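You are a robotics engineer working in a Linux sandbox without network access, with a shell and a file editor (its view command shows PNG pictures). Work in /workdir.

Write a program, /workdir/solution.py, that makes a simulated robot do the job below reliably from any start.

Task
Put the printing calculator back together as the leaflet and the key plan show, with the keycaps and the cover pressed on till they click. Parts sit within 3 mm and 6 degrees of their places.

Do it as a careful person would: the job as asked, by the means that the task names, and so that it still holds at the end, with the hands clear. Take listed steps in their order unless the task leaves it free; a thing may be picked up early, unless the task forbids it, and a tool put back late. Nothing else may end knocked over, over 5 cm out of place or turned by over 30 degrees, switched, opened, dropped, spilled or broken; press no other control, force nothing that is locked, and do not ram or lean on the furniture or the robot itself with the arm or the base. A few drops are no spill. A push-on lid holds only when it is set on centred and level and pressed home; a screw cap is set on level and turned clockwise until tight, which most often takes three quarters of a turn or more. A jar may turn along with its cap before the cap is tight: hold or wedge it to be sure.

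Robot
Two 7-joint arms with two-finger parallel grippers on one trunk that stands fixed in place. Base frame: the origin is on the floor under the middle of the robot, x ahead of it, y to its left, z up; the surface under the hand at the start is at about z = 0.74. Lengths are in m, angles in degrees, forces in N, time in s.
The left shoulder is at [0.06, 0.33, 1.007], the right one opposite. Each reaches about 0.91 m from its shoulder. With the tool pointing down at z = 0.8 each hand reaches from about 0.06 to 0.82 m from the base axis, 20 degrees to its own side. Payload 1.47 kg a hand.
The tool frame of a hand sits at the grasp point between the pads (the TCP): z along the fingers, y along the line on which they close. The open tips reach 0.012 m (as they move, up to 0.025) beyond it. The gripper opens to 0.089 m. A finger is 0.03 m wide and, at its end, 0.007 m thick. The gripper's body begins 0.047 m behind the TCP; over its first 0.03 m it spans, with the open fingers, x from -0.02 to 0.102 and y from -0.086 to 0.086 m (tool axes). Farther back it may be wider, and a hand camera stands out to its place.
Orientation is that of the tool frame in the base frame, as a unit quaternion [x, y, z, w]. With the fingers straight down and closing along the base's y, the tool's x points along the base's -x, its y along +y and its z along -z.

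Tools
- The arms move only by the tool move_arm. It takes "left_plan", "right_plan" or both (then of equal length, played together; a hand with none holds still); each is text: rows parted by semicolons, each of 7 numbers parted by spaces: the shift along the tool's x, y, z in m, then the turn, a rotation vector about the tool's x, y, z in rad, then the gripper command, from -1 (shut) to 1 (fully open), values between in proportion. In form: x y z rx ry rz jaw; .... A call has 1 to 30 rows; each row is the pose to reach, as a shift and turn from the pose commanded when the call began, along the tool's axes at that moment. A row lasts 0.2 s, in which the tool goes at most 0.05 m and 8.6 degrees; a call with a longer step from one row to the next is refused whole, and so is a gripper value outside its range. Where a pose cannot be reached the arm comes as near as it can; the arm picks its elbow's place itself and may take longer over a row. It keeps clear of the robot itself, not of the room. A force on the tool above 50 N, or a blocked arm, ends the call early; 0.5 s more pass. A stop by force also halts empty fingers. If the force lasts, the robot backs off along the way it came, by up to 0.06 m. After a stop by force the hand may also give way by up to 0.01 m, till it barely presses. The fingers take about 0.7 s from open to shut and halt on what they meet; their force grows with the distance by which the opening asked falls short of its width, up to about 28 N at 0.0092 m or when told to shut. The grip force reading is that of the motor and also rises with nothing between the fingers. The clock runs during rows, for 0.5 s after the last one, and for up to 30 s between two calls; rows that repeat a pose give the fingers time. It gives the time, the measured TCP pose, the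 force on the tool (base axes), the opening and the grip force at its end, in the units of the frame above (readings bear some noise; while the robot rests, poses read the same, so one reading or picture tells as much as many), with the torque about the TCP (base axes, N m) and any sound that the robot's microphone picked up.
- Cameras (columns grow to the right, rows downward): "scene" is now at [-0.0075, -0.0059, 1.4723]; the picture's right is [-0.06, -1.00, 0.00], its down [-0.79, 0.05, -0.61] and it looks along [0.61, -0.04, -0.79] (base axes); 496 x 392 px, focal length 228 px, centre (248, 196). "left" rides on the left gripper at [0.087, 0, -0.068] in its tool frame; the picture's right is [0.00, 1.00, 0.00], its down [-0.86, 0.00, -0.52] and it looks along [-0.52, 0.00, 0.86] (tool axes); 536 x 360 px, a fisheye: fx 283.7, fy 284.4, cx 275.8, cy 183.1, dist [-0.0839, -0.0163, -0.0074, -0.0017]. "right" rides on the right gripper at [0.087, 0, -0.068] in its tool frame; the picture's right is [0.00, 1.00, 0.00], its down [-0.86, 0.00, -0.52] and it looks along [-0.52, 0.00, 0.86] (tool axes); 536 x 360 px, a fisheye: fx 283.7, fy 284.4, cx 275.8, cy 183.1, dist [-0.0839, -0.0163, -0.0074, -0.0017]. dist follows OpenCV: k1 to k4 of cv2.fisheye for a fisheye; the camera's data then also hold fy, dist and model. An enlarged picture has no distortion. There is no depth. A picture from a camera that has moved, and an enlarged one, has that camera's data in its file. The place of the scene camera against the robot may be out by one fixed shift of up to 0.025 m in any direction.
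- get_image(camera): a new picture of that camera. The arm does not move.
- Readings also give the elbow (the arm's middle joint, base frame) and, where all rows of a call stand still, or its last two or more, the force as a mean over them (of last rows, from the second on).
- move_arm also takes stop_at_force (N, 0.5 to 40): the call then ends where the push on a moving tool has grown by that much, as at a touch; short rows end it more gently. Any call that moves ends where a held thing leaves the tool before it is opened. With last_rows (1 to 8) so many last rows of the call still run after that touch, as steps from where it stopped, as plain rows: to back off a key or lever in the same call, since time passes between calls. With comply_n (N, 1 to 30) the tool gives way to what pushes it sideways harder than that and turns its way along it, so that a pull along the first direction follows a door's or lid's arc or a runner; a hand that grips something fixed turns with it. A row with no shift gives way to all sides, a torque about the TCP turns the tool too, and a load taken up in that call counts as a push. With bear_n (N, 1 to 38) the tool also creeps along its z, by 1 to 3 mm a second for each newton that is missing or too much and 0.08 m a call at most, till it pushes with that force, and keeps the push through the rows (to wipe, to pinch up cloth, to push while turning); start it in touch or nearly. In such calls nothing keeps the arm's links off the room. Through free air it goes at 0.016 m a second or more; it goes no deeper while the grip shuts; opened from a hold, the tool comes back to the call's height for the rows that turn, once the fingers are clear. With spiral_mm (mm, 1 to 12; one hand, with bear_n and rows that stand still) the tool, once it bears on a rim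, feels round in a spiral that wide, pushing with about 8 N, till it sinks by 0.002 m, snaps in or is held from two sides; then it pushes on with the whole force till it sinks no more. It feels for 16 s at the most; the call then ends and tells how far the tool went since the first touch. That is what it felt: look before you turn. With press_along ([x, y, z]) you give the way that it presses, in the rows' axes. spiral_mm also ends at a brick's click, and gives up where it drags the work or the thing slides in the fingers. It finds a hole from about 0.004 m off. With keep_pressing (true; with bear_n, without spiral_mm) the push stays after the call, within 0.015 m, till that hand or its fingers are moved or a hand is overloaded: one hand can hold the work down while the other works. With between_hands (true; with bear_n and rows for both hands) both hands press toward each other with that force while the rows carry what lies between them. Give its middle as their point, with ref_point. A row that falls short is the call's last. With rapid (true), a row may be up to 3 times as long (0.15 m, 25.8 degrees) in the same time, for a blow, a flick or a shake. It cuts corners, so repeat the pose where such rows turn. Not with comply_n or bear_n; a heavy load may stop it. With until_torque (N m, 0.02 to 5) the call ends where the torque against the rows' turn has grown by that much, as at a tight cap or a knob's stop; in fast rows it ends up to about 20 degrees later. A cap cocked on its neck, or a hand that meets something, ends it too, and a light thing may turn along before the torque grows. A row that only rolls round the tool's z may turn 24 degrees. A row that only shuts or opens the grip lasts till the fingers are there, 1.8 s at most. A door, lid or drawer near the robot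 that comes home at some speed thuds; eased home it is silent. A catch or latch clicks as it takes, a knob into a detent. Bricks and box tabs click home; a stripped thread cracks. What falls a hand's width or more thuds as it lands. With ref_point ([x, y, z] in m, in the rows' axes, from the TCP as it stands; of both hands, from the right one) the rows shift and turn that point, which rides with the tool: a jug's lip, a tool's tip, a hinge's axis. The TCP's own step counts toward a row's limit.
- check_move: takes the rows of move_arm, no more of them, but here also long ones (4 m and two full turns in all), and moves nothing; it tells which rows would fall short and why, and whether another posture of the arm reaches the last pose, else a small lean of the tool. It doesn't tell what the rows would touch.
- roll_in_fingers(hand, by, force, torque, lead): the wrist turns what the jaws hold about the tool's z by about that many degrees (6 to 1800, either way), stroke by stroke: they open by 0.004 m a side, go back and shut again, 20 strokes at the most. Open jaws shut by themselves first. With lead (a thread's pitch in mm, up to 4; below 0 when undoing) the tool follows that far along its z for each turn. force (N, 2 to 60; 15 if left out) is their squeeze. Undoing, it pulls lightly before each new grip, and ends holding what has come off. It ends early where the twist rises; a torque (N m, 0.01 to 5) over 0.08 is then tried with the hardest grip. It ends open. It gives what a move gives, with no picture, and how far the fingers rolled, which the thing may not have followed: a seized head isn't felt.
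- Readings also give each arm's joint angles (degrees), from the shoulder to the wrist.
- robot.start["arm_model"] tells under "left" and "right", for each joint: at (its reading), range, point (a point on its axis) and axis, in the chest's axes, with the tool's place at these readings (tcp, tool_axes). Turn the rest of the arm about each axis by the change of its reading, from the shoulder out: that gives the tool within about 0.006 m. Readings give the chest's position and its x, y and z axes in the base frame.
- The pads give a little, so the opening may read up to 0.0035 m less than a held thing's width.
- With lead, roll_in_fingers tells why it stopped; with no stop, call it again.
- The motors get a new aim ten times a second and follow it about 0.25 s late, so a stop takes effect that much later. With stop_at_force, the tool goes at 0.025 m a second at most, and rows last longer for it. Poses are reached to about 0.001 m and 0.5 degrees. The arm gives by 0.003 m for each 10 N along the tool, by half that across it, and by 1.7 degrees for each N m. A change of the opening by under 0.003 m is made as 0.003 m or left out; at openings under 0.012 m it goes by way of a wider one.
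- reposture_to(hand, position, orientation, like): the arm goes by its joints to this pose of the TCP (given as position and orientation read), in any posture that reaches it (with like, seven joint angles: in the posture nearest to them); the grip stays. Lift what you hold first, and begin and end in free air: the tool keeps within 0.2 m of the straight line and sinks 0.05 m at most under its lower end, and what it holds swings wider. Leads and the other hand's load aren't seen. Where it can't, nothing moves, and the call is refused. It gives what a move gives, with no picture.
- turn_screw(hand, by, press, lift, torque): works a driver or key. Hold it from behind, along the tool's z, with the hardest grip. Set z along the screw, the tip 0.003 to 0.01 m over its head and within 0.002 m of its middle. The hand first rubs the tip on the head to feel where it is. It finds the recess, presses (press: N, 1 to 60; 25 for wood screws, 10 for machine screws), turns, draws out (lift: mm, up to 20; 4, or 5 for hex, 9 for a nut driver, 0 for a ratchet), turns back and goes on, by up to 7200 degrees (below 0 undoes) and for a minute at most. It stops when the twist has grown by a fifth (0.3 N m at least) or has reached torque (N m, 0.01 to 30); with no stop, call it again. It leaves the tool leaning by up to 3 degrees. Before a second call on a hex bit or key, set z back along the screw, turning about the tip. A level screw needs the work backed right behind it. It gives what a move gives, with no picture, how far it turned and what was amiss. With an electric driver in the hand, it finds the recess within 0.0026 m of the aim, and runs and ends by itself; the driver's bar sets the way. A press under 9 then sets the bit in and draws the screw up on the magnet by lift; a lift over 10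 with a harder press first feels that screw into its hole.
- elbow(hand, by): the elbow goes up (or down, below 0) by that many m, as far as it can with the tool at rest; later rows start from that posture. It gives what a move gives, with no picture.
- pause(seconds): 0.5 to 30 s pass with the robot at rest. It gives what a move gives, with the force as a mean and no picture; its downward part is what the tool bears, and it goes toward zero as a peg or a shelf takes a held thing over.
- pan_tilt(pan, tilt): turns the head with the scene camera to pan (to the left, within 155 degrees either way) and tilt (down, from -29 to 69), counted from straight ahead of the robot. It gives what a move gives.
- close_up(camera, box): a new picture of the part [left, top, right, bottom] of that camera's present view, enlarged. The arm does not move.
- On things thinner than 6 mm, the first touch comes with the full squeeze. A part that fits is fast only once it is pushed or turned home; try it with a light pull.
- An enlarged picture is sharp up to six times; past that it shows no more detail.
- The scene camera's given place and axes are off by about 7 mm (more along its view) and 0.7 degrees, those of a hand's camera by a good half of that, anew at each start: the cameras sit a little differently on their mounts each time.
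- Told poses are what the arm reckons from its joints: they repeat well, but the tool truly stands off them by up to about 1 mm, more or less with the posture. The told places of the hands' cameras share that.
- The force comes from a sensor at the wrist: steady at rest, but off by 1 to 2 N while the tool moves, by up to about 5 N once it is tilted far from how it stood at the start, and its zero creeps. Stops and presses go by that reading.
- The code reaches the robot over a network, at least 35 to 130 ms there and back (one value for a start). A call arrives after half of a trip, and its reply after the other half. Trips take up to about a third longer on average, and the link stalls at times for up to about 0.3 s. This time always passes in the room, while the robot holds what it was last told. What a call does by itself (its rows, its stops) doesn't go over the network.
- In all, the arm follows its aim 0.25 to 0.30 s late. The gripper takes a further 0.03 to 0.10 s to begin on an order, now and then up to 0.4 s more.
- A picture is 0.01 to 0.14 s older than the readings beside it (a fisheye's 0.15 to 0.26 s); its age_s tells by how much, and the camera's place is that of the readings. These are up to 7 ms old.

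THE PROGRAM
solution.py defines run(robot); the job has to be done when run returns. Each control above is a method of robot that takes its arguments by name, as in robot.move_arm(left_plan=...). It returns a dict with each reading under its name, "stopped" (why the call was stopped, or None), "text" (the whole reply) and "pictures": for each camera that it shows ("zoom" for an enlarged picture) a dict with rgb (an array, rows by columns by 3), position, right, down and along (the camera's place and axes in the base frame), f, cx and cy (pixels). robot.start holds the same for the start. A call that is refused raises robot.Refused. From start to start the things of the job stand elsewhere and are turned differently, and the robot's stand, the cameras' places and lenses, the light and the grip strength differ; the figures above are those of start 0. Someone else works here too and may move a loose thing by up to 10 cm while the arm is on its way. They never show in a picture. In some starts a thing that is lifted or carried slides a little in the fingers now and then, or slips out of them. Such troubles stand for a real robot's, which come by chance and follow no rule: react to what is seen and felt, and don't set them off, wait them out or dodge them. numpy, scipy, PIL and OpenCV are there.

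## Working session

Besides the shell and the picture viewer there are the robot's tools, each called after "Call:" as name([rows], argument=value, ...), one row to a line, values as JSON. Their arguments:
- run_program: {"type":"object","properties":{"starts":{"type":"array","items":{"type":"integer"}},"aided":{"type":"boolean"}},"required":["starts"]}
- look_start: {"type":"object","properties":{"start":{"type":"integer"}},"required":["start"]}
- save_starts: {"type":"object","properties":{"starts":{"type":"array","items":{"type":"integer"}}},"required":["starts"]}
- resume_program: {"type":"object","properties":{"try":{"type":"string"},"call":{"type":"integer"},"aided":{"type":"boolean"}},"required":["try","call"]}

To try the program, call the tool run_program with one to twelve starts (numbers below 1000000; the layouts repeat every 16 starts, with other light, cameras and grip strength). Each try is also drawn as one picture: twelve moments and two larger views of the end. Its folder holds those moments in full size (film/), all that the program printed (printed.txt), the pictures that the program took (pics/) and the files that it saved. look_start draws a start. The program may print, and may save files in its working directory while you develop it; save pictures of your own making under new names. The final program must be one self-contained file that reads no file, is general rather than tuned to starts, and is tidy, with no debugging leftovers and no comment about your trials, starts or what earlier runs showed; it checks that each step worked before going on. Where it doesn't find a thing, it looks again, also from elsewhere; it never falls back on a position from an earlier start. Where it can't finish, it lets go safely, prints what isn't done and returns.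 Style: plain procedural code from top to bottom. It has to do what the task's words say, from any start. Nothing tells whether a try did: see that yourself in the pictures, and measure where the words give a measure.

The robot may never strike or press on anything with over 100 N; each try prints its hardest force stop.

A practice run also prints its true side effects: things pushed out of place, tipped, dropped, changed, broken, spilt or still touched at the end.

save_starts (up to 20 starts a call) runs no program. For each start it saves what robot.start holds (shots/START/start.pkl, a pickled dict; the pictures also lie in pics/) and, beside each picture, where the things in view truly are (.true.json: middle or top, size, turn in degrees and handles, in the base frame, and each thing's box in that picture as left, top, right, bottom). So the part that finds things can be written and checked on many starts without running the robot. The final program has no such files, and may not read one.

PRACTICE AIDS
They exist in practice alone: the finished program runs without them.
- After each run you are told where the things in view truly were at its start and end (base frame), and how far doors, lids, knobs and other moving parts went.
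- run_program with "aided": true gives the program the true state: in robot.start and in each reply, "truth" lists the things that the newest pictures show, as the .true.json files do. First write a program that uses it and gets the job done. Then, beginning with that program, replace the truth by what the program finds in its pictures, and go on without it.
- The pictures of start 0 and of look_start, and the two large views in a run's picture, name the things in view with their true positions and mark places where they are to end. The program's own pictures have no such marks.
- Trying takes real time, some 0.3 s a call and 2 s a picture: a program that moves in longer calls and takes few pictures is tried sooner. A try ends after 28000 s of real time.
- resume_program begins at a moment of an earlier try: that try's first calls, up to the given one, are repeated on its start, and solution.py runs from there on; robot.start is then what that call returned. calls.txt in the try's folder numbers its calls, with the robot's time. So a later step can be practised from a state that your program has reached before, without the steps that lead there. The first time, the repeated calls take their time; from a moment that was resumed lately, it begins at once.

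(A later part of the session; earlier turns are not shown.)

```bash
cd /workdir; ls; wc -l src/*; cat build.sh
```

```text
build.sh
dev
old
pics
runs
shots
solution.py
src
start0
tmp
   70 src/a_geo.py
   97 src/b_arm.py
   72 src/c_cam.py
  184 src/d_models.py
  193 src/e_see.py
  115 src/f_room.py
  131 src/g_plan.py
   81 src/h_survey.py
  201 src/i_look.py
  215 src/j_hands.py
  184 src/k_run.py
 1543 total
#!/bin/bash
# build.sh [final] : concatenates src into solution.py
cd /workdir
if [ "$1" = final ]; then cat src/[a-w]_*.py | grep -v '# DBG$' > solution.py; else cat src/[a-w]_*.py dev/dbg.py > solution.py; fi
python -c "compile(open('solution.py').read(),'s','exec')" && wc -l solution.py
```

```bash
cd /workdir; cat src/a_*.py src/b_*.py src/c_*.py
```

```text
"""Reassembles the printing calculator: platen, cartridge, cover, roll, then the keycaps row by row.

Lengths are in millimetres and angles in degrees; poses are 4 x 4 matrices in the base frame.
"""
from functools import cache
from itertools import product
from types import SimpleNamespace

import cv2
import numpy as np
from numpy.linalg import inv, norm
from scipy.optimize import least_squares
from scipy.spatial.transform import Rotation

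TABLE = 740.0
HANDS = ("left", "right")
SIDE = {"left": 1, "right": -1}
OTHER = {"left": "right", "right": "left"}


# ---------------------------------------------------------------- poses

def frame(position=(0, 0, 0), rotation=np.eye(3)):
    pose = np.eye(4)
    pose[:3, :3], pose[:3, 3] = rotation, position
    return pose


def shift(x=0.0, y=0.0, z=0.0):
    return frame((x, y, z))


def turn(axis, angle):
    return frame(rotation=Rotation.from_euler(axis, angle, degrees=True).as_matrix())


def twist(six):
    return frame(six[:3], Rotation.from_rotvec(np.radians(six[3:])).as_matrix())


def untwist(pose):
    return np.r_[pose[:3, 3], np.degrees(Rotation.from_matrix(pose[:3, :3]).as_rotvec())]


def apply(pose, points):
    return np.asarray(points, float) @ pose[:3, :3].T + pose[:3, 3]


def blend(a, b, part):
    return a @ twist(untwist(inv(a) @ b) * part)


def apart(a, b):
    """Distance and angle between two poses."""
    six = untwist(inv(a) @ b)
    return norm(six[:3]), norm(six[3:])


def unit(vector):
    return np.asarray(vector, float) / norm(vector)


def heading(pose):
    return np.degrees(np.arctan2(pose[1, 0], pose[0, 0]))


def on_table(x, y, yaw=0.0):
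    return shift(x, y, TABLE) @ turn("z", yaw)


# ---------------------------------------------------------------- moving the arms

UPPER_ARM, FOREARM, WRIST_BEHIND, WRIST_BESIDE = 297.7, 351.2, 247.0, 76.0
SHOULDER_CRANK, ELBOW_CRANK = 10.2, 22.95
MOST_STRETCH, MOST_SPIN = 641.0, 158.0
FULL_GAP = 89.0
TRAVEL_HEIGHT = TABLE + 160
DOWN = np.array([0.0, 0.0, -1.0])


def tool_pose(job, hand):
    rotation = Rotation.from_quat(job.reading[hand + "_orientation"]).as_matrix()
    return frame(np.array(job.reading[hand + "_position"]) * 1000, rotation)


def finger_gap(job, hand):
    return job.reading[hand + "_finger_gap"] * 1000


def tip_length(gap):
    """How far the fingertips reach beyond the TCP at this opening."""
    return np.sqrt(50.3 ** 2 - ((gap - 21) / 2) ** 2) - 25.2


def wrist(job, hand, poses):
    """Distance from shoulder to wrist, and angle of the last joint, for each tool pose."""
    out = poses[..., :3, 3] - WRIST_BEHIND * poses[..., :3, 2] - job.shoulder[hand]
    x, y, z = np.einsum("...i,...ij->j...", out, poses[..., :3, :3])
    return np.hypot(np.hypot(x, y) - WRIST_BESIDE, z), np.degrees(np.arctan2(y, x))


def reaches(job, hand, poses):
    stretch, spin = wrist(job, hand, poses)
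    return (200 < stretch) & (stretch < MOST_STRETCH) & (abs(spin) < MOST_SPIN)


def tool_at(job, hand, position, pointing, spin):
    """The tool pose with this position, direction of the fingers and angle of the last joint."""
    z = unit(pointing)
    y = unit(np.cross(z, position - WRIST_BEHIND * z - job.shoulder[hand]))
    return frame(position, np.c_[np.cross(y, z), y, z]) @ turn("z", -spin)


def corner_angle(a, b, opposite):
    return np.degrees(np.arccos(np.clip((a * a + b * b - opposite ** 2) / (2 * a * b), -1, 1)))


def posture(job, hand, pose):
    """Joint angles near those that reach the pose with the elbow up and the wrist not flipped."""
    stretch, spin = wrist(job, hand, pose)
    x, y, z = apply(pose @ turn("z", spin), (-WRIST_BESIDE, 0, -WRIST_BEHIND)) - job.shoulder[hand]
    bearing, rise, lean = np.degrees(np.arctan2((y, z, pose[:2, 2] @ unit((x, y))), (x, np.hypot(x, y), -pose[2, 2])))
    shoulder = 90 - rise - corner_angle(UPPER_ARM, stretch, FOREARM) - SHOULDER_CRANK
    elbow = corner_angle(UPPER_ARM, FOREARM, stretch) - ELBOW_CRANK
    return [-SIDE[hand] * bearing, shoulder, 0, 180 - elbow, 0, elbow - shoulder - lean, SIDE[hand] * spin]


def swing(job, hand, poses):
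    """Takes the tool to the last of the poses by the arm's joints, or through all of them if that is refused."""
    goal = poses[-1]
    try:
        job.reading = job.robot.reposture_to(
            hand=hand, position=(goal[:3, 3] / 1000).tolist(), like=[float(v) for v in posture(job, hand, goal)],
            orientation=Rotation.from_matrix(goal[:3, :3]).as_quat().tolist())
    except job.robot.Refused as refusal:
        P("   REFUSED", refusal, goal[:3, 3], np.round(posture(job, hand, goal)), job.reading[hand + "_joint angles"])  # DBG
        return follow(job, hand, poses)
    job.aim[hand] = tool_pose(job, hand) if job.reading["stopped"] else goal
    if VERBOSE: P("   swing", hand[0], job.reading["time"], goal[:3, 3], np.round(posture(job, hand, goal)), np.round(job.reading[hand + "_joint angles"]), apart(goal, tool_pose(job, hand)))  # DBG
    return not job.reading["stopped"]


def follow(job, hand, poses, gap=None, pace=40.0, **options):
    """Moves the tool through the poses on straight lines; tells whether it arrived."""
    if gap is not None:
        job.gap[hand] = gap
    jaw = job.gap[hand] / FULL_GAP * 2 - 1
    steps, last = [], job.aim[hand]
    for pose in poses:
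        distance, angle = apart(last, pose)
        count = int(max(distance / pace, angle / 8)) + 1
        steps += [blend(last, pose, (i + 1) / count) for i in range(count)]
        last = pose
    steps += [last] * 2
    for first in range(0, len(steps), 21):
        batch = steps[first:first + 21]
        rows = [untwist(inv(job.aim[hand]) @ step) for step in batch]
        plan = "; ".join(" ".join(f"{v:.5f}" for v in (*row[:3] / 1000, *np.radians(row[3:]), jaw)) for row in rows)
        job.reading = job.robot.move_arm(**{hand + "_plan": plan}, **options)
        job.heard += str(job.reading.get("heard", ""))
        if job.reading["stopped"] or "out of reach" in job.reading["text"]:
            job.aim[hand] = tool_pose(job, hand)
            return False
        job.aim[hand] = batch[-1]
    return True


# ---------------------------------------------------------------- pictures

WOOD = np.array([150.0, 103.0, 58.0])


def camera_pose(picture):
    axes = Rotation.from_matrix(np.c_[picture["right"], picture["down"], picture["along"]]).as_matrix()
    return frame(np.array(picture["position"]) * 1000, axes)


def view_of(picture, mount):
    told = camera_pose(picture)
    return SimpleNamespace(told=told, pose=told @ mount, f=picture["f"], centre=np.array([picture["cx"], picture["cy"]]),
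                           image=cv2.GaussianBlur(picture["rgb"].astype(np.float32), (0, 0), 0.8))


def lens_pixels(lens, points):
    """Where points, given in the camera's frame, lie in its whole picture."""
    x, y, z = points.T
    aside = np.hypot(x, y) + 1e-9
    angle = np.arctan2(aside, z)
    bent = angle * np.polyval(np.r_[lens["dist"][::-1], 1], angle ** 2) if "dist" in lens else np.tan(angle)
    return np.c_[x, y] * (lens["f"] * bent / aside)[:, None] + (lens["cx"], lens["cy"])


def close_up(job, camera, points):
    """An enlarged picture that holds the points."""
    lens = job.lens[camera]
    told = tool_pose(job, camera) @ job.seat[camera] if camera in HANDS else camera_pose(lens)
    seen = apply(inv(told @ job.mount[camera]), points)
    seen[:, 2] = np.maximum(seen[:, 2], norm(seen[:, :2], axis=1) / 1.5)
    spots = lens_pixels(lens, seen)
    size = np.array(lens["rgb"].shape[1::-1])
    low, high = np.clip(spots.min(0), 0, size), np.clip(spots.max(0), 0, size)
    half = np.clip(high - low, size[0] / 6, size) / 2
    middle = np.clip((low + high) / 2, half, size - half)
    reply = job.robot.close_up(camera=camera, box=[int(v) for v in np.r_[middle - half, middle + half]])
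    return view_of(reply["pictures"]["zoom"], job.mount[camera])


def pixels(view, points, pose=np.eye(4)):
    seen = apply(inv(view.pose) @ pose, points)
    return seen[..., :2] / np.maximum(seen[..., 2:], 1) * view.f + view.centre


def sample(image, spots):
    count = spots.size // 2
    sheet = np.resize((spots - 0.5).astype(np.float32), (count // 512 + 1, 512, 2))
    values = cv2.remap(image, sheet, None, cv2.INTER_LINEAR, borderMode=cv2.BORDER_REPLICATE)
    return values.reshape(-1, *image.shape[2:])[:count].reshape(spots.shape[:-1] + image.shape[2:])


def top_view(views, low, high, height, grain):
    """The views, all taken from one point, redrawn as one that looks straight down.

    It covers the rectangle from low to high at the given height, with grain mm to a pixel.
    """
    eye = views[0].pose[:3, 3]
    x, y = np.meshgrid(np.arange(low[0], high[0], grain) + grain / 2, np.arange(high[1], low[1], -grain) - grain / 2)
    ground = np.stack([x, y, np.full_like(x, height)], -1)
    image, best = np.zeros(x.shape + (3,), np.float32), np.zeros(x.shape)
    for view in views:
        spots = pixels(view, ground)
        inside = np.minimum(spots, view.image.shape[1::-1] - spots).min(-1)
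        blur = 0.4 * grain * view.f / norm(eye - ground[len(x) // 2, len(x[0]) // 2])
        better = inside > best
        image[better] = sample(cv2.GaussianBlur(view.image, (0, 0), blur), spots)[better]
        best[better] = inside[better]
    return SimpleNamespace(pose=shift(*eye) @ turn("x", 180), f=(eye[2] - height) / grain, image=image, seen=best > 0,
                           centre=np.array([eye[0] - low[0], high[1] - eye[1]]) / grain, ground=ground)
```

```bash
cd /workdir; cat src/d_*.py src/e_*.py
```

```text
# ---------------------------------------------------------------- what the things look like

LIGHTER, DARKER = (1, 1, 1), (-1, -1, -1)
STEMS = {key: (x, y) for row, y in zip(("7 8 9", "4 5 6", "1 2 3", "0 00 ."), (-22.4, -49.4, -76.4, -103.4))
         for key, x in zip(row.split(), (-58, -31, -4))}

# Outlines of the legends as x,y in steps of 0.0504 mm, the ink on the left; a slash parts two outlines.
LEGENDS = {
    "0": "-5,92 11,90 21,77 26,42 23,-10 14,-30 -1,-35 -14,-31 -24,-17 -28,17 -26,68 -17,87 / -8,119 -34,112 -51,91 "
         "-60,56 -61,10 -54,-23 -41,-47 -20,-60 8,-62 32,-53 49,-30 58,3 59,47 53,81 40,104 20,117",
    "00": "54,78 68,72 74,45 72,-4 58,-19 39,-13 33,14 34,57 40,73 / -54,78 -41,72 -35,50 -36,4 -42,-13 -56,-18 -70,-11 "
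          "-75,15 -74,58 -67,73 / 46,98 26,90 12,69 8,33 11,-2 21,-24 36,-35 56,-38 75,-33 89,-19 97,4 99,39 95,66 "
          "85,85 70,96 / -59,98 -78,93 -91,79 -99,56 -100,22 -96,-4 -87,-24 -72,-35 -50,-38 -31,-31 -17,-15 -10,8 -9,43 "
          "-15,70 -25,87 -38,95",
    ".": "4,36 -22,28 -36,8 -37,-12 -27,-30 -9,-41 9,-41 29,-29 40,-4 29,23",
    "1": "22,119 -12,119 -56,89 -56,63 -17,87 -13,84 -13,-32 -16,-36 -57,-36 -57,-61 63,-61 63,-36 25,-36 22,-31",
    "2": "-39,111 -56,93 -63,70 -30,67 -18,89 2,93 19,85 22,64 13,47 -44,-5 -63,-33 -63,-59 59,-59 59,-33 -20,-32 "
         "-21,-23 45,34 57,63 53,92 38,110 13,119 -16,119",
    "3": "-18,118 -42,109 -57,92 -62,73 -30,71 -20,88 -2,93 15,88 22,75 20,57 8,46 -20,43 -20,19 12,15 25,2 25,-17 "
         "17,-30 0,-34 -20,-30 -33,-9 -63,-12 -64,-18 -55,-39 -35,-55 -9,-61 23,-59 48,-46 61,-19 56,13 26,32 51,50 "
         "57,77 50,98 34,112 12,119",
    "4": "13,86 12,1 -37,1 -40,6 / 6,119 -69,2 -70,-20 -68,-24 12,-24 13,-60 41,-61 45,-58 45,-25 69,-23 69,0 45,2 "
         "45,119",
    "5": "-52,119 -54,116 -60,21 -28,20 -11,32 8,32 23,19 28,-3 21,-24 5,-34 -19,-32 -33,-13 -65,-16 -61,-31 -48,-48 "
         "-26,-59 6,-61 30,-55 48,-42 59,-24 62,0 59,24 47,45 27,57 1,60 -26,50 -23,90 -19,94 51,94 51,119",
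    "6": "-6,28 18,24 27,2 23,-24 6,-36 -15,-31 -27,-8 -24,16 / -3,120 -29,112 -49,91 -60,60 -62,15 -57,-18 -43,-43 "
         "-23,-57 2,-61 28,-57 48,-43 58,-21 60,7 52,32 32,50 1,54 -29,38 -25,70 -11,90 10,93 26,76 55,80 46,102 "
         "28,116",
    "7": "59,119 -62,119 -62,91 21,91 24,87 -16,22 -33,-24 -37,-60 -3,-61 11,8 59,93",
    "8": "-14,22 11,22 26,8 26,-21 14,-36 -10,-37 -27,-25 -28,5 / -13,95 7,96 20,86 23,63 14,48 -9,46 -23,57 -24,82 / "
         "-21,118 -47,106 -60,83 -56,55 -33,34 -57,17 -64,-9 -58,-36 -40,-53 -14,-61 16,-60 42,-51 58,-31 62,-4 54,19 "
         "31,35 51,51 58,74 52,98 36,112 13,119",
    "9": "-5,94 16,86 25,59 18,37 -2,28 -21,35 -30,57 -25,83 / -9,120 -34,114 -51,101 -61,81 -63,51 -53,23 -32,6 -3,4 "
         "27,20 21,-15 7,-32 -15,-34 -30,-16 -60,-20 -50,-43 -32,-57 -2,-62 27,-54 46,-33 57,-1 59,45 53,80 40,104 "
         "19,117",
}


def block(x0, x1, y0, y1, z0, z1):
    return np.array([[x, y, z] for x in (x0, x1) for y in (y0, y1) for z in (z0, z1)], float)


def box(size, centre=(0, 0, 0)):
    return block(-1, 1, -1, 1, -1, 1) * size / 2 + centre


def grid(xs, ys, z):
    return np.array([[x, y, z] for x in xs for y in ys], float)


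def rounded(size, radius, centre=(0, 0, 0)):
    a, b = np.meshgrid(*[np.linspace(0, np.pi / 2, 5)] * 2)
    corner = np.stack([np.cos(a) * np.cos(b), np.sin(a) * np.cos(b), np.sin(b)], -1).reshape(-1, 3) * radius
    return np.vstack([(corner + np.array(size) / 2 - radius) * sign for sign in box(2)]) + centre


def disc(radius, z=0.0, count=48):
    angle = np.linspace(0, 2 * np.pi, count, endpoint=False)
    return np.c_[radius * np.cos(angle), radius * np.sin(angle), np.full(count, z)]


def cylinder(x0, x1, radius):
    return np.vstack([disc(radius, x0), disc(radius, x1)])[:, ::-1]


def rim(x, y, z):
    """Points along the four sides of a rectangle."""
    along = np.linspace(-0.8, 0.8, 5)
    return np.vstack([grid(along * x, (-y, y), z), grid((-x, x), along * y, z)])


def edge(points, step=None, weight=1.0, flat=False, behind=()):
    """An outline to be matched: that of the points' hull, or the flat polygon itself.

    step is its change of colour, and behind lists the blocks of the same thing that may hide it.
    """
    return SimpleNamespace(points=np.asarray(points, float), step=step, weight=weight, flat=flat, behind=behind)


def legend_outlines(key):
    outlines = [np.array([point.split(",") for point in text.split()], float) * 0.0504 for text in LEGENDS[key].split("/")]
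    return [np.c_[points[::-1], np.full(len(points), 7.7)] for points in outlines]


RED_BAR = edge(block(-4.06, 4.06, -5.83, -4.62, 7.7, 7.7), (0, -1, -1))
CAP_BODY = np.vstack([rounded((18, 18, 15), 2.1), block(-7.2, 7.2, -7.2, 7.2, 7.7, 7.7)])
COVER_BODY = np.vstack([rounded((150, 56, 28.6), 2.6), block(-75, 75, -28, 28, -14.3, -14.3)])

# A part has its origin in its middle, the calculator and the wooden rest have it on the table.
# looks: points on the thing, with the colours that they show.
# holds: for each way to grip it, the heading of the pads, its width between them, their depth and their shift.
# rim, free: how far above its seat it first meets the calculator, and where it may be let go.
# clear: the share of its outlines that shows when it is between the fingers.
KINDS = {
    "platen": SimpleNamespace(
        size=np.array([85, 16, 16]), period=180, grain=2.0, rim=15, free=0, clear=0.64, round=True, clicks=False,
        looks=[("black slate", grid(np.linspace(-30, 30, 9), (-4, 0, 4), 0)),
               ("white grey slate", grid((-39, -36, 36, 39), [0], 0))],
        edges=[edge(cylinder(-32.3, 32.3, 8), DARKER), edge(cylinder(32.3, 42.5, 3), None, 0.5, behind=[box((63, 14, 14))]),
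               edge(cylinder(-42.5, -32.3, 3), None, 0.5, behind=[box((63, 14, 14))])],
        holds=[(0, 16, depth, along) for depth in (13, 10.5) for along in (0, -12, 12)]),
    "cartridge": SimpleNamespace(
        size=np.array([26, 30, 22.2]), period=180, grain=1.5, rim=8, free=0, clear=0.8, round=False, clicks=False,
        looks=[("purple", rim(10.5, 12.5, 11))],
        edges=[edge(rounded((26, 30, 22.2), 1.1)), edge(disc(7, 11.2), LIGHTER, behind=[box((24, 28, 20.4))])],
        holds=[(yaw, width, 11, along) for along in (0, -8, 8) for yaw, width in ((0, 30), (90, 26))]),
    "cover": SimpleNamespace(
        size=np.array([150, 56, 28.6]), period=360, grain=3.0, rim=5.5, free=1.5, clear=0.75, round=False, clicks=True,
        looks=[("slate black", grid(np.linspace(-70, 70, 7), (-10, 3, 23), 14)),
               ("red wood", grid(np.linspace(-60, 60, 7), [-19], 14))],
        edges=[edge(COVER_BODY), edge(block(-68, 68, -22, -16, 14.4, 14.4), (1, 0.2, -0.3)),
               edge(block(-56, 8, 12, 17, 14.4, 14.4), DARKER)],
        holds=[(0, 56, depth, along) for depth in (11, 7) for along in (0, -20, 20)]),
    "roll": SimpleNamespace(
        size=np.array([57, 48, 48]), period=180, grain=2.5, rim=18, free=0, clear=0.72, round=True, clicks=False,
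        looks=[("white grey", np.vstack([rim(25, 20, 0), grid((-25, 0, 25), [0], 21), grid((-25, 25), [0], -15)]))],
        edges=[edge(cylinder(-28.5, 28.5, 24), (-0.3, 0.2, 1))],
        holds=[(90, 57, 27, 0), (0, 48, 30, 0)]),
    "cap": SimpleNamespace(
        size=np.array([18, 18, 15]), period=90, grain=1.5, rim=10.5, free=7.2, clear=0.88, round=False, clicks=True,
        looks=[("white grey", rim(7, 7, 7))],
        edges=[edge(CAP_BODY, (0.2, 0.5, 1))],
        holds=[(yaw, 18, depth, along) for depth in (10, 6.5) for along in (0, -8, 8) for yaw in (0, 90)]),
    "holder": SimpleNamespace(
        size=np.array([33.2, 37.2, 8]), period=360, round=False, holds=[(0, 37.2, 6.5, 0), (90, 33.2, 6.5, 0)]),
    "calculator": SimpleNamespace(
        size=np.array([170, 244, 0]), period=360, grain=5.0,
        looks=[("black slate", grid((-72, -44, -17, 15), (-36, -63, -90), 36)),
               ("grey", grid((25, 50, 75), (70, 90, 110), 30)), ("blue", grid((33, 60), (-72, -90, -108), 39)),
               ("red", grid([33], (-22, -49), 39)), ("wood", rim(97, 133, 15))]),
    "rest": SimpleNamespace(
        size=np.array([200, 60, 0]), period=360, grain=2.5,
        looks=[("shade", grid((-75, -25), (-10, 10), 5)), ("shade", grid((32, 50, 68), (-21.5, 21.5), 4))]),
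}

# Where each part belongs on the calculator, in the order of the leaflet.
SEATS = {"platen": shift(-24, 30, 43.6), "cartridge": shift(44.1, 30, 41.1), "cover": shift(0, 30, 45),
         "roll": shift(-24, 92, 54), **{key: shift(x, y, 40) for key, (x, y) in STEMS.items()}}

# The ways in which a cap or the cartridge may lie after a fall.
FALLS = [turn("x", 180), turn("x", 90), turn("x", -90), turn("y", 90), turn("y", -90)]

FUNCTION_KEYS = [((33, -22.4), 18, (1, 0.4, 0)), ((60, -22.4), 18, LIGHTER), ((33, -49.4), 18, (1, 0, 0)),
                 ((60, -49.4), 18, LIGHTER), ((33, -89.9), 45, (0, 0.4, 1)), ((60, -89.9), 45, (0, 0.4, 1))]
CALCULATOR_EDGES = [edge(block(-75.05, 76.08, -117.3, -8.16, 30.2, 30.2), DARKER),
                    edge(block(29.3, 36.1, -48, -44.8, 46.1, 46.1), LIGHTER)]
CALCULATOR_EDGES += [edge(rounded((18, length, 15), 2.1, (*at, 38.5)), step, 0.4) for at, length, step in FUNCTION_KEYS]
BAY = edge(block(-69.1, 69.1, 6.07, 53.92, 30.3, 30.3), DARKER)
STEM = np.vstack([grid((-a, a), (-b, b), z) for a, b, z in
                  ((2, 2, 43), (3, 2, 42), (2, 3, 42), (3, 2, 34), (2, 3, 34), (2, 2, 33))])
CASE, HOLDER = block(-85, 85, -122, 120, 0, 30), shift(44.1, 30, 34)
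CALCULATOR_BLOCKS = [CASE, block(9, 15, 21, 39, 30, 50.6), block(-63, -57, 21, 39, 30, 50.6),
                     block(-58, 10, 70, 114, 30, 48), apply(HOLDER, box(KINDS["holder"].size))]
CALCULATOR_BLOCKS += [box((18, length, 16), (*at, 38)) for at, length, _ in FUNCTION_KEYS]
CALCULATOR_BLOCKS += [box((6, 6, 13), (*at, 36.5)) for at in STEMS.values()]
REST_BLOCKS = [block(-100, 100, -30, 30, 0, 4)] + [box((5, 5, 10), at) for at in grid((-75, -25), (-10, 10), 5)]
REST_BLOCKS += [box((50, 5, 10), at) for at in grid([50], (-21.5, 21.5), 5)]


def kind_of(name):
    return KINDS["cap" if name in STEMS else name]


def edges_of(name):
    """The outlines by which a part that is known by name is measured."""
    if name in STEMS:
        return [RED_BAR] + [edge(points, DARKER, flat=True) for points in legend_outlines(name)]
    return [edge(KINDS[name].edges[0].points)] if name == "roll" else KINDS[name].edges


def size_in(name, pose):
    """The part's extent along the axes in which its pose is given."""
    return abs(pose[:3, :3]) @ kind_of(name).size


def tumbled(name, pose):
    return not kind_of(name).round and pose[2, 2] < 0.7


def lying(name, place, yaw, fall=np.eye(4)):
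    """The pose of the part on the table at this place, after it has fallen over so."""
    return on_table(*place[:2], yaw) @ shift(z=size_in(name, fall)[2] / 2) @ fall


# ---------------------------------------------------------------- finding things in pictures

PALETTE = {"wood": (145, 100, 56), "white": (205, 185, 145), "grey": (112, 118, 105), "slate": (65, 68, 64),
           "black": (38, 35, 29), "purple": (85, 42, 85), "red": (190, 75, 32), "blue": (42, 70, 118)}


def tones(rgb):
    r, g, b = np.moveaxis(np.log(np.asarray(rgb, np.float32) + 8), -1, 0)
    return np.stack([g / 0.3, (b - r) / 0.17, (g - (r + b) / 2) / 0.15], -1)


def colour_maps(image):
    """For each colour of the palette, how much each pixel shows it, with the table's wood as the white balance."""
    lit = image[::3, ::3][image[::3, ::3, 0] > 25]
    if not len(lit):
        return {name: np.zeros(image.shape[:2], np.float32) for name in PALETTE}
    warmth = tones(lit)[:, 1]
    wood = np.median(lit[warmth < np.percentile(warmth, 15) + 0.7], axis=0)
    seen = tones(image * (WOOD / wood))
    likeness = {name: (1 + ((seen - tones(rgb)) ** 2).sum(-1) / 4) ** -3 for name, rgb in PALETTE.items()}
    total = sum(likeness.values())
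    return {name: value / total for name, value in likeness.items()}


def shows(view, picture, points):
    """The values of a map of the view at these points; 0 outside it."""
    spots = pixels(view, points)
    return sample(picture, spots) * ((spots > 0) & (spots < picture.shape[::-1])).all(-1)


def spot(view, name, places, level=TABLE, most=1):
    """The likeliest poses, with their scores, of a thing of this kind lying near one of the places (x, y)."""
    kind = kind_of(name)
    x, y, z = kind.size / 2
    centres = np.c_[places, np.full(len(places), level + z)]
    if name != "rest":
        centres = centres[shows(view, view.colours["wood"], centres) < 0.8]
    if not len(centres):
        return []
    looks = [(sum(view.colours[colour] for colour in colours.split()), points) for colours, points in kind.looks]
    yaws = np.arange(0, kind.period, min(7.5, 200 * kind.grain / norm(kind.size[:2])))
    scores = np.ones((len(yaws), len(centres)))
    for score, yaw in zip(scores, yaws):
        for picture, points in looks:
            score *= 0.05 + shows(view, picture, centres[:, None] + apply(turn("z", yaw), points)).mean(1)
        if z:
            around = [apply(turn("z", yaw), rim(x + 2 * kind.grain, y + 2 * kind.grain, at)) for at in (-z, z)]
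            score *= 0.05 + shows(view, view.colours["wood"], centres[:, None, None] + around).max(1).mean(1)
    found = []
    while len(found) < most and scores.max() > 0.1:
        i, j = np.unravel_index(scores.argmax(), scores.shape)
        found.append((scores[i, j], shift(*centres[j]) @ turn("z", yaws[i])))
        scores[:, norm(centres - centres[j], axis=1) < max(1.9 * y, x)] = 0
    return found


def places_near(centre, radius, grain):
    steps = np.arange(-radius, radius + 0.1, grain)
    return grid(centre[0] + steps, centre[1] + steps, 0)[:, :2]


def hidden(eye, points, blocks):
    """Which points lie behind one of the blocks, each given as its pose and its corners."""
    behind = np.zeros(len(points), bool)
    for pose, corners in blocks:
        start, end = apply(inv(pose), points), apply(inv(pose), eye)
        low, high = (corners.min(0) - 0.6 - start) / (end - start), (corners.max(0) + 0.6 - start) / (end - start)
        enter, leave = np.minimum(low, high).max(1), np.maximum(low, high).min(1)
        behind |= (enter < leave) & (enter > 0) & (enter < 1)
    return behind


def outline(view, pose, shape):
    """Points along the outline of a shape as the view shows it, and the outward directions in the picture."""
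    spots = pixels(view, shape.points, pose)
    order = np.arange(len(spots)) if shape.flat else cv2.convexHull(spots.astype(np.float32), returnPoints=False).ravel()
    order = np.r_[order, order[0]]
    sides = np.diff(spots[order], axis=0)
    lengths = norm(sides, axis=1) + 1e-9
    run = np.r_[0, np.cumsum(lengths)]
    at = np.arange(2, run[-1], max(4, run[-1] / 400))
    side = np.searchsorted(run, at) - 1
    part = ((at - run[side]) / lengths[side])[:, None]
    points = shape.points[order[side]] * (1 - part) + shape.points[order[side + 1]] * part
    return points, np.c_[sides[side, 1], -sides[side, 0]] / lengths[side, None]


def find_edges(view, pose, shapes, reach, blocks):
    """For points on the shapes' outlines, the strongest fitting edge within reach in the picture."""
    found = []
    for shape in shapes:
        points, outward = outline(view, pose, shape)
        spots = pixels(view, points, pose)
        scale = view.f / np.maximum(apply(inv(view.pose) @ pose, points)[:, 2], 10)
        span = np.maximum(reach * scale, 2.5)[:, None]
        keep = ((spots > span) & (spots < view.image.shape[1::-1] - span)).all(1)
        keep[keep] = ~hidden(view.pose[:3, 3], apply(pose, points[keep]), [*blocks, *((pose, own) for own in shape.behind)])
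        if not keep.any():
            continue
        points, outward, spots, scale, span = points[keep], outward[keep], spots[keep], scale[keep], span[keep]
        across = np.linspace(-1, 1, int(np.clip(4 * span.max(), 11, 161)) | 1)
        offsets = span * across
        profile = sample(view.image, spots[:, None] + offsets[..., None] * outward[:, None])
        slope = np.gradient(profile, axis=1) / (span[..., None] * (across[1] - across[0]))
        strength = norm(slope, axis=2) if shape.step is None else -slope @ unit(shape.step)
        best = (strength * (1 - 0.4 * across ** 2)).argmax(1)[:, None]
        peak = np.take_along_axis(strength, best, 1)
        share = np.clip(strength - 0.6 * peak, 0, None) * (abs(offsets - np.take_along_axis(offsets, best, 1)) < 2) + 1e-9
        at = spots + outward * ((share * offsets).sum(1) / share.sum(1))[:, None]
        clear = (peak[:, 0] > 2) & (best[:, 0] > 0) & (best[:, 0] < len(across) - 1)
        found.append((points, at, outward, shape.weight * clear * np.clip(peak[:, 0] / 12, 0.2, 1), scale))
    return [np.concatenate(column) for column in zip(*found)]


def fit(view, pose, shapes, sigma, reaches=(3, 1.5, 0.8, 0.5), blocks=(), prior=None):
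    """Refines a pose till the shapes' outlines lie on the picture's edges; also gives the share of them that does.

    sigma tells how far the pose may be off the prior, along and about its own axes.
    """
    prior = pose if prior is None else prior
    trust = np.array(sigma, float) ** -2
    for reach in reaches:
        found = find_edges(view, pose, shapes, reach, blocks)
        if not found or (found[3] > 0).sum() < 8:
            return pose, 0.0
        points, at, outward, weight, scale = found
        for round_ in range(5):
            miss = ((pixels(view, points, pose) - at) * outward).sum(1)
            moved = [((pixels(view, points, pose @ twist(step)) - at) * outward).sum(1) for step in np.eye(6) * 0.01]
            slope = (np.stack(moved, 1) - miss[:, None]) / 0.01
            noise = np.maximum(reach * scale * (0.5 if round_ < 2 else 0.2), 0.7)
            count = weight / (1 + (miss / noise) ** 2) ** 2 / noise ** 2 / 10
            pull = slope.T @ (count * miss) + trust * untwist(inv(prior) @ pose)
            pose = pose @ twist(-np.linalg.solve(slope.T @ (count[:, None] * slope) + np.diag(trust), pull))
    if DEBUG: DEBUG.append((view, pose, points, at, miss, weight, slope.T @ (count[:, None] * slope)))  # DBG
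    return pose, np.mean((weight > 0) & (abs(miss) < np.maximum(1.2, 0.3 * scale)))


def face_picture(outlines):
    ink = np.zeros((280, 280), np.uint8)
    cv2.fillPoly(ink, [np.round(points[:, :2] * 20 + 139.5).astype(np.int32) for points in outlines], 255)
    return cv2.GaussianBlur(cv2.resize(ink, (56, 56), interpolation=cv2.INTER_AREA).astype(np.float32), (0, 0), 1)


FACES = {key: face_picture(legend_outlines(key) + [RED_BAR.points[[0, 2, 6, 4]]]) for key in LEGENDS}
FACES["socket"] = face_picture([box(6.5)[[0, 2, 6, 4]]])


def facing(view, pose):
    """How squarely the view sees the top of the part in this pose: from 1 to -1, where it sees the underside."""
    return unit(view.pose[:3, 3] - pose[:3, 3]) @ pose[:3, 2]


def read_key(view, pose):
    """The likeness, the legend (or "socket") and the full pose of the cap whose outline fits this pose."""
    if facing(view, pose) < 0:
        pose = pose @ turn("x", 180)
    steps = np.arange(-7.375, 7.5, 0.25)
    label = np.stack(np.broadcast_arrays(steps, steps[:, None], 7.7), -1)
    readings = []
    for yaw in (0, 90, 180, 270):
        ink = -sample(view.image, pixels(view, label, pose @ turn("z", yaw)))[..., 1]
        readings += [(cv2.matchTemplate(ink, picture, cv2.TM_CCOEFF_NORMED).max(), key, yaw) for key, picture in FACES.items()]
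    likeness, key, yaw = max(readings)
    if DEBUG: DEBUG.append(sorted(readings)[-2:])  # DBG
    return likeness, key, pose @ turn("z", yaw) @ turn("x", 180 * (key == "socket"))


def fit_calculator(job, view, pose, sigma, reaches, blocks=()):
    """Fits the calculator, with the cover and the caps that are on it by now."""
    shapes = CALCULATOR_EDGES + [edge(STEM + (x, y, 0), LIGHTER) for key, (x, y) in STEMS.items() if key not in job.fitted]
    shapes += [] if "cover" in job.fitted else [BAY]
    for name in job.fitted:
        marks = edges_of(name) if name in STEMS else edges_of(name)[1:] if name == "cover" else []
        shapes += [edge(apply(SEATS[name], shape.points), shape.step, 0.3, shape.flat) for shape in marks]
    own = [(pose @ inv(job.calculator) @ at, corners) for at, corners in calculator_blocks(job)]
    return fit(view, pose, shapes, sigma, reaches, own + list(blocks))


def find_calculator(job, view, places):
    """The calculator's pose, if the view shows it standing near one of the places."""
    best, best_share = None, 0.6
    for _, guess in spot(view, "calculator", places):
        for start in sorted(places_near((0, 0), 20, 10), key=norm):
            pose, share = fit_calculator(job, view, guess @ shift(*start), (10, 10, 10, 0.7, 0.7, 3), (7, 4, 2, 1, 0.6))
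            if share > best_share:
                best, best_share = pose, share
            if share > 0.8:
                break
    P("   calculator found", best_share)  # DBG
    return best
```

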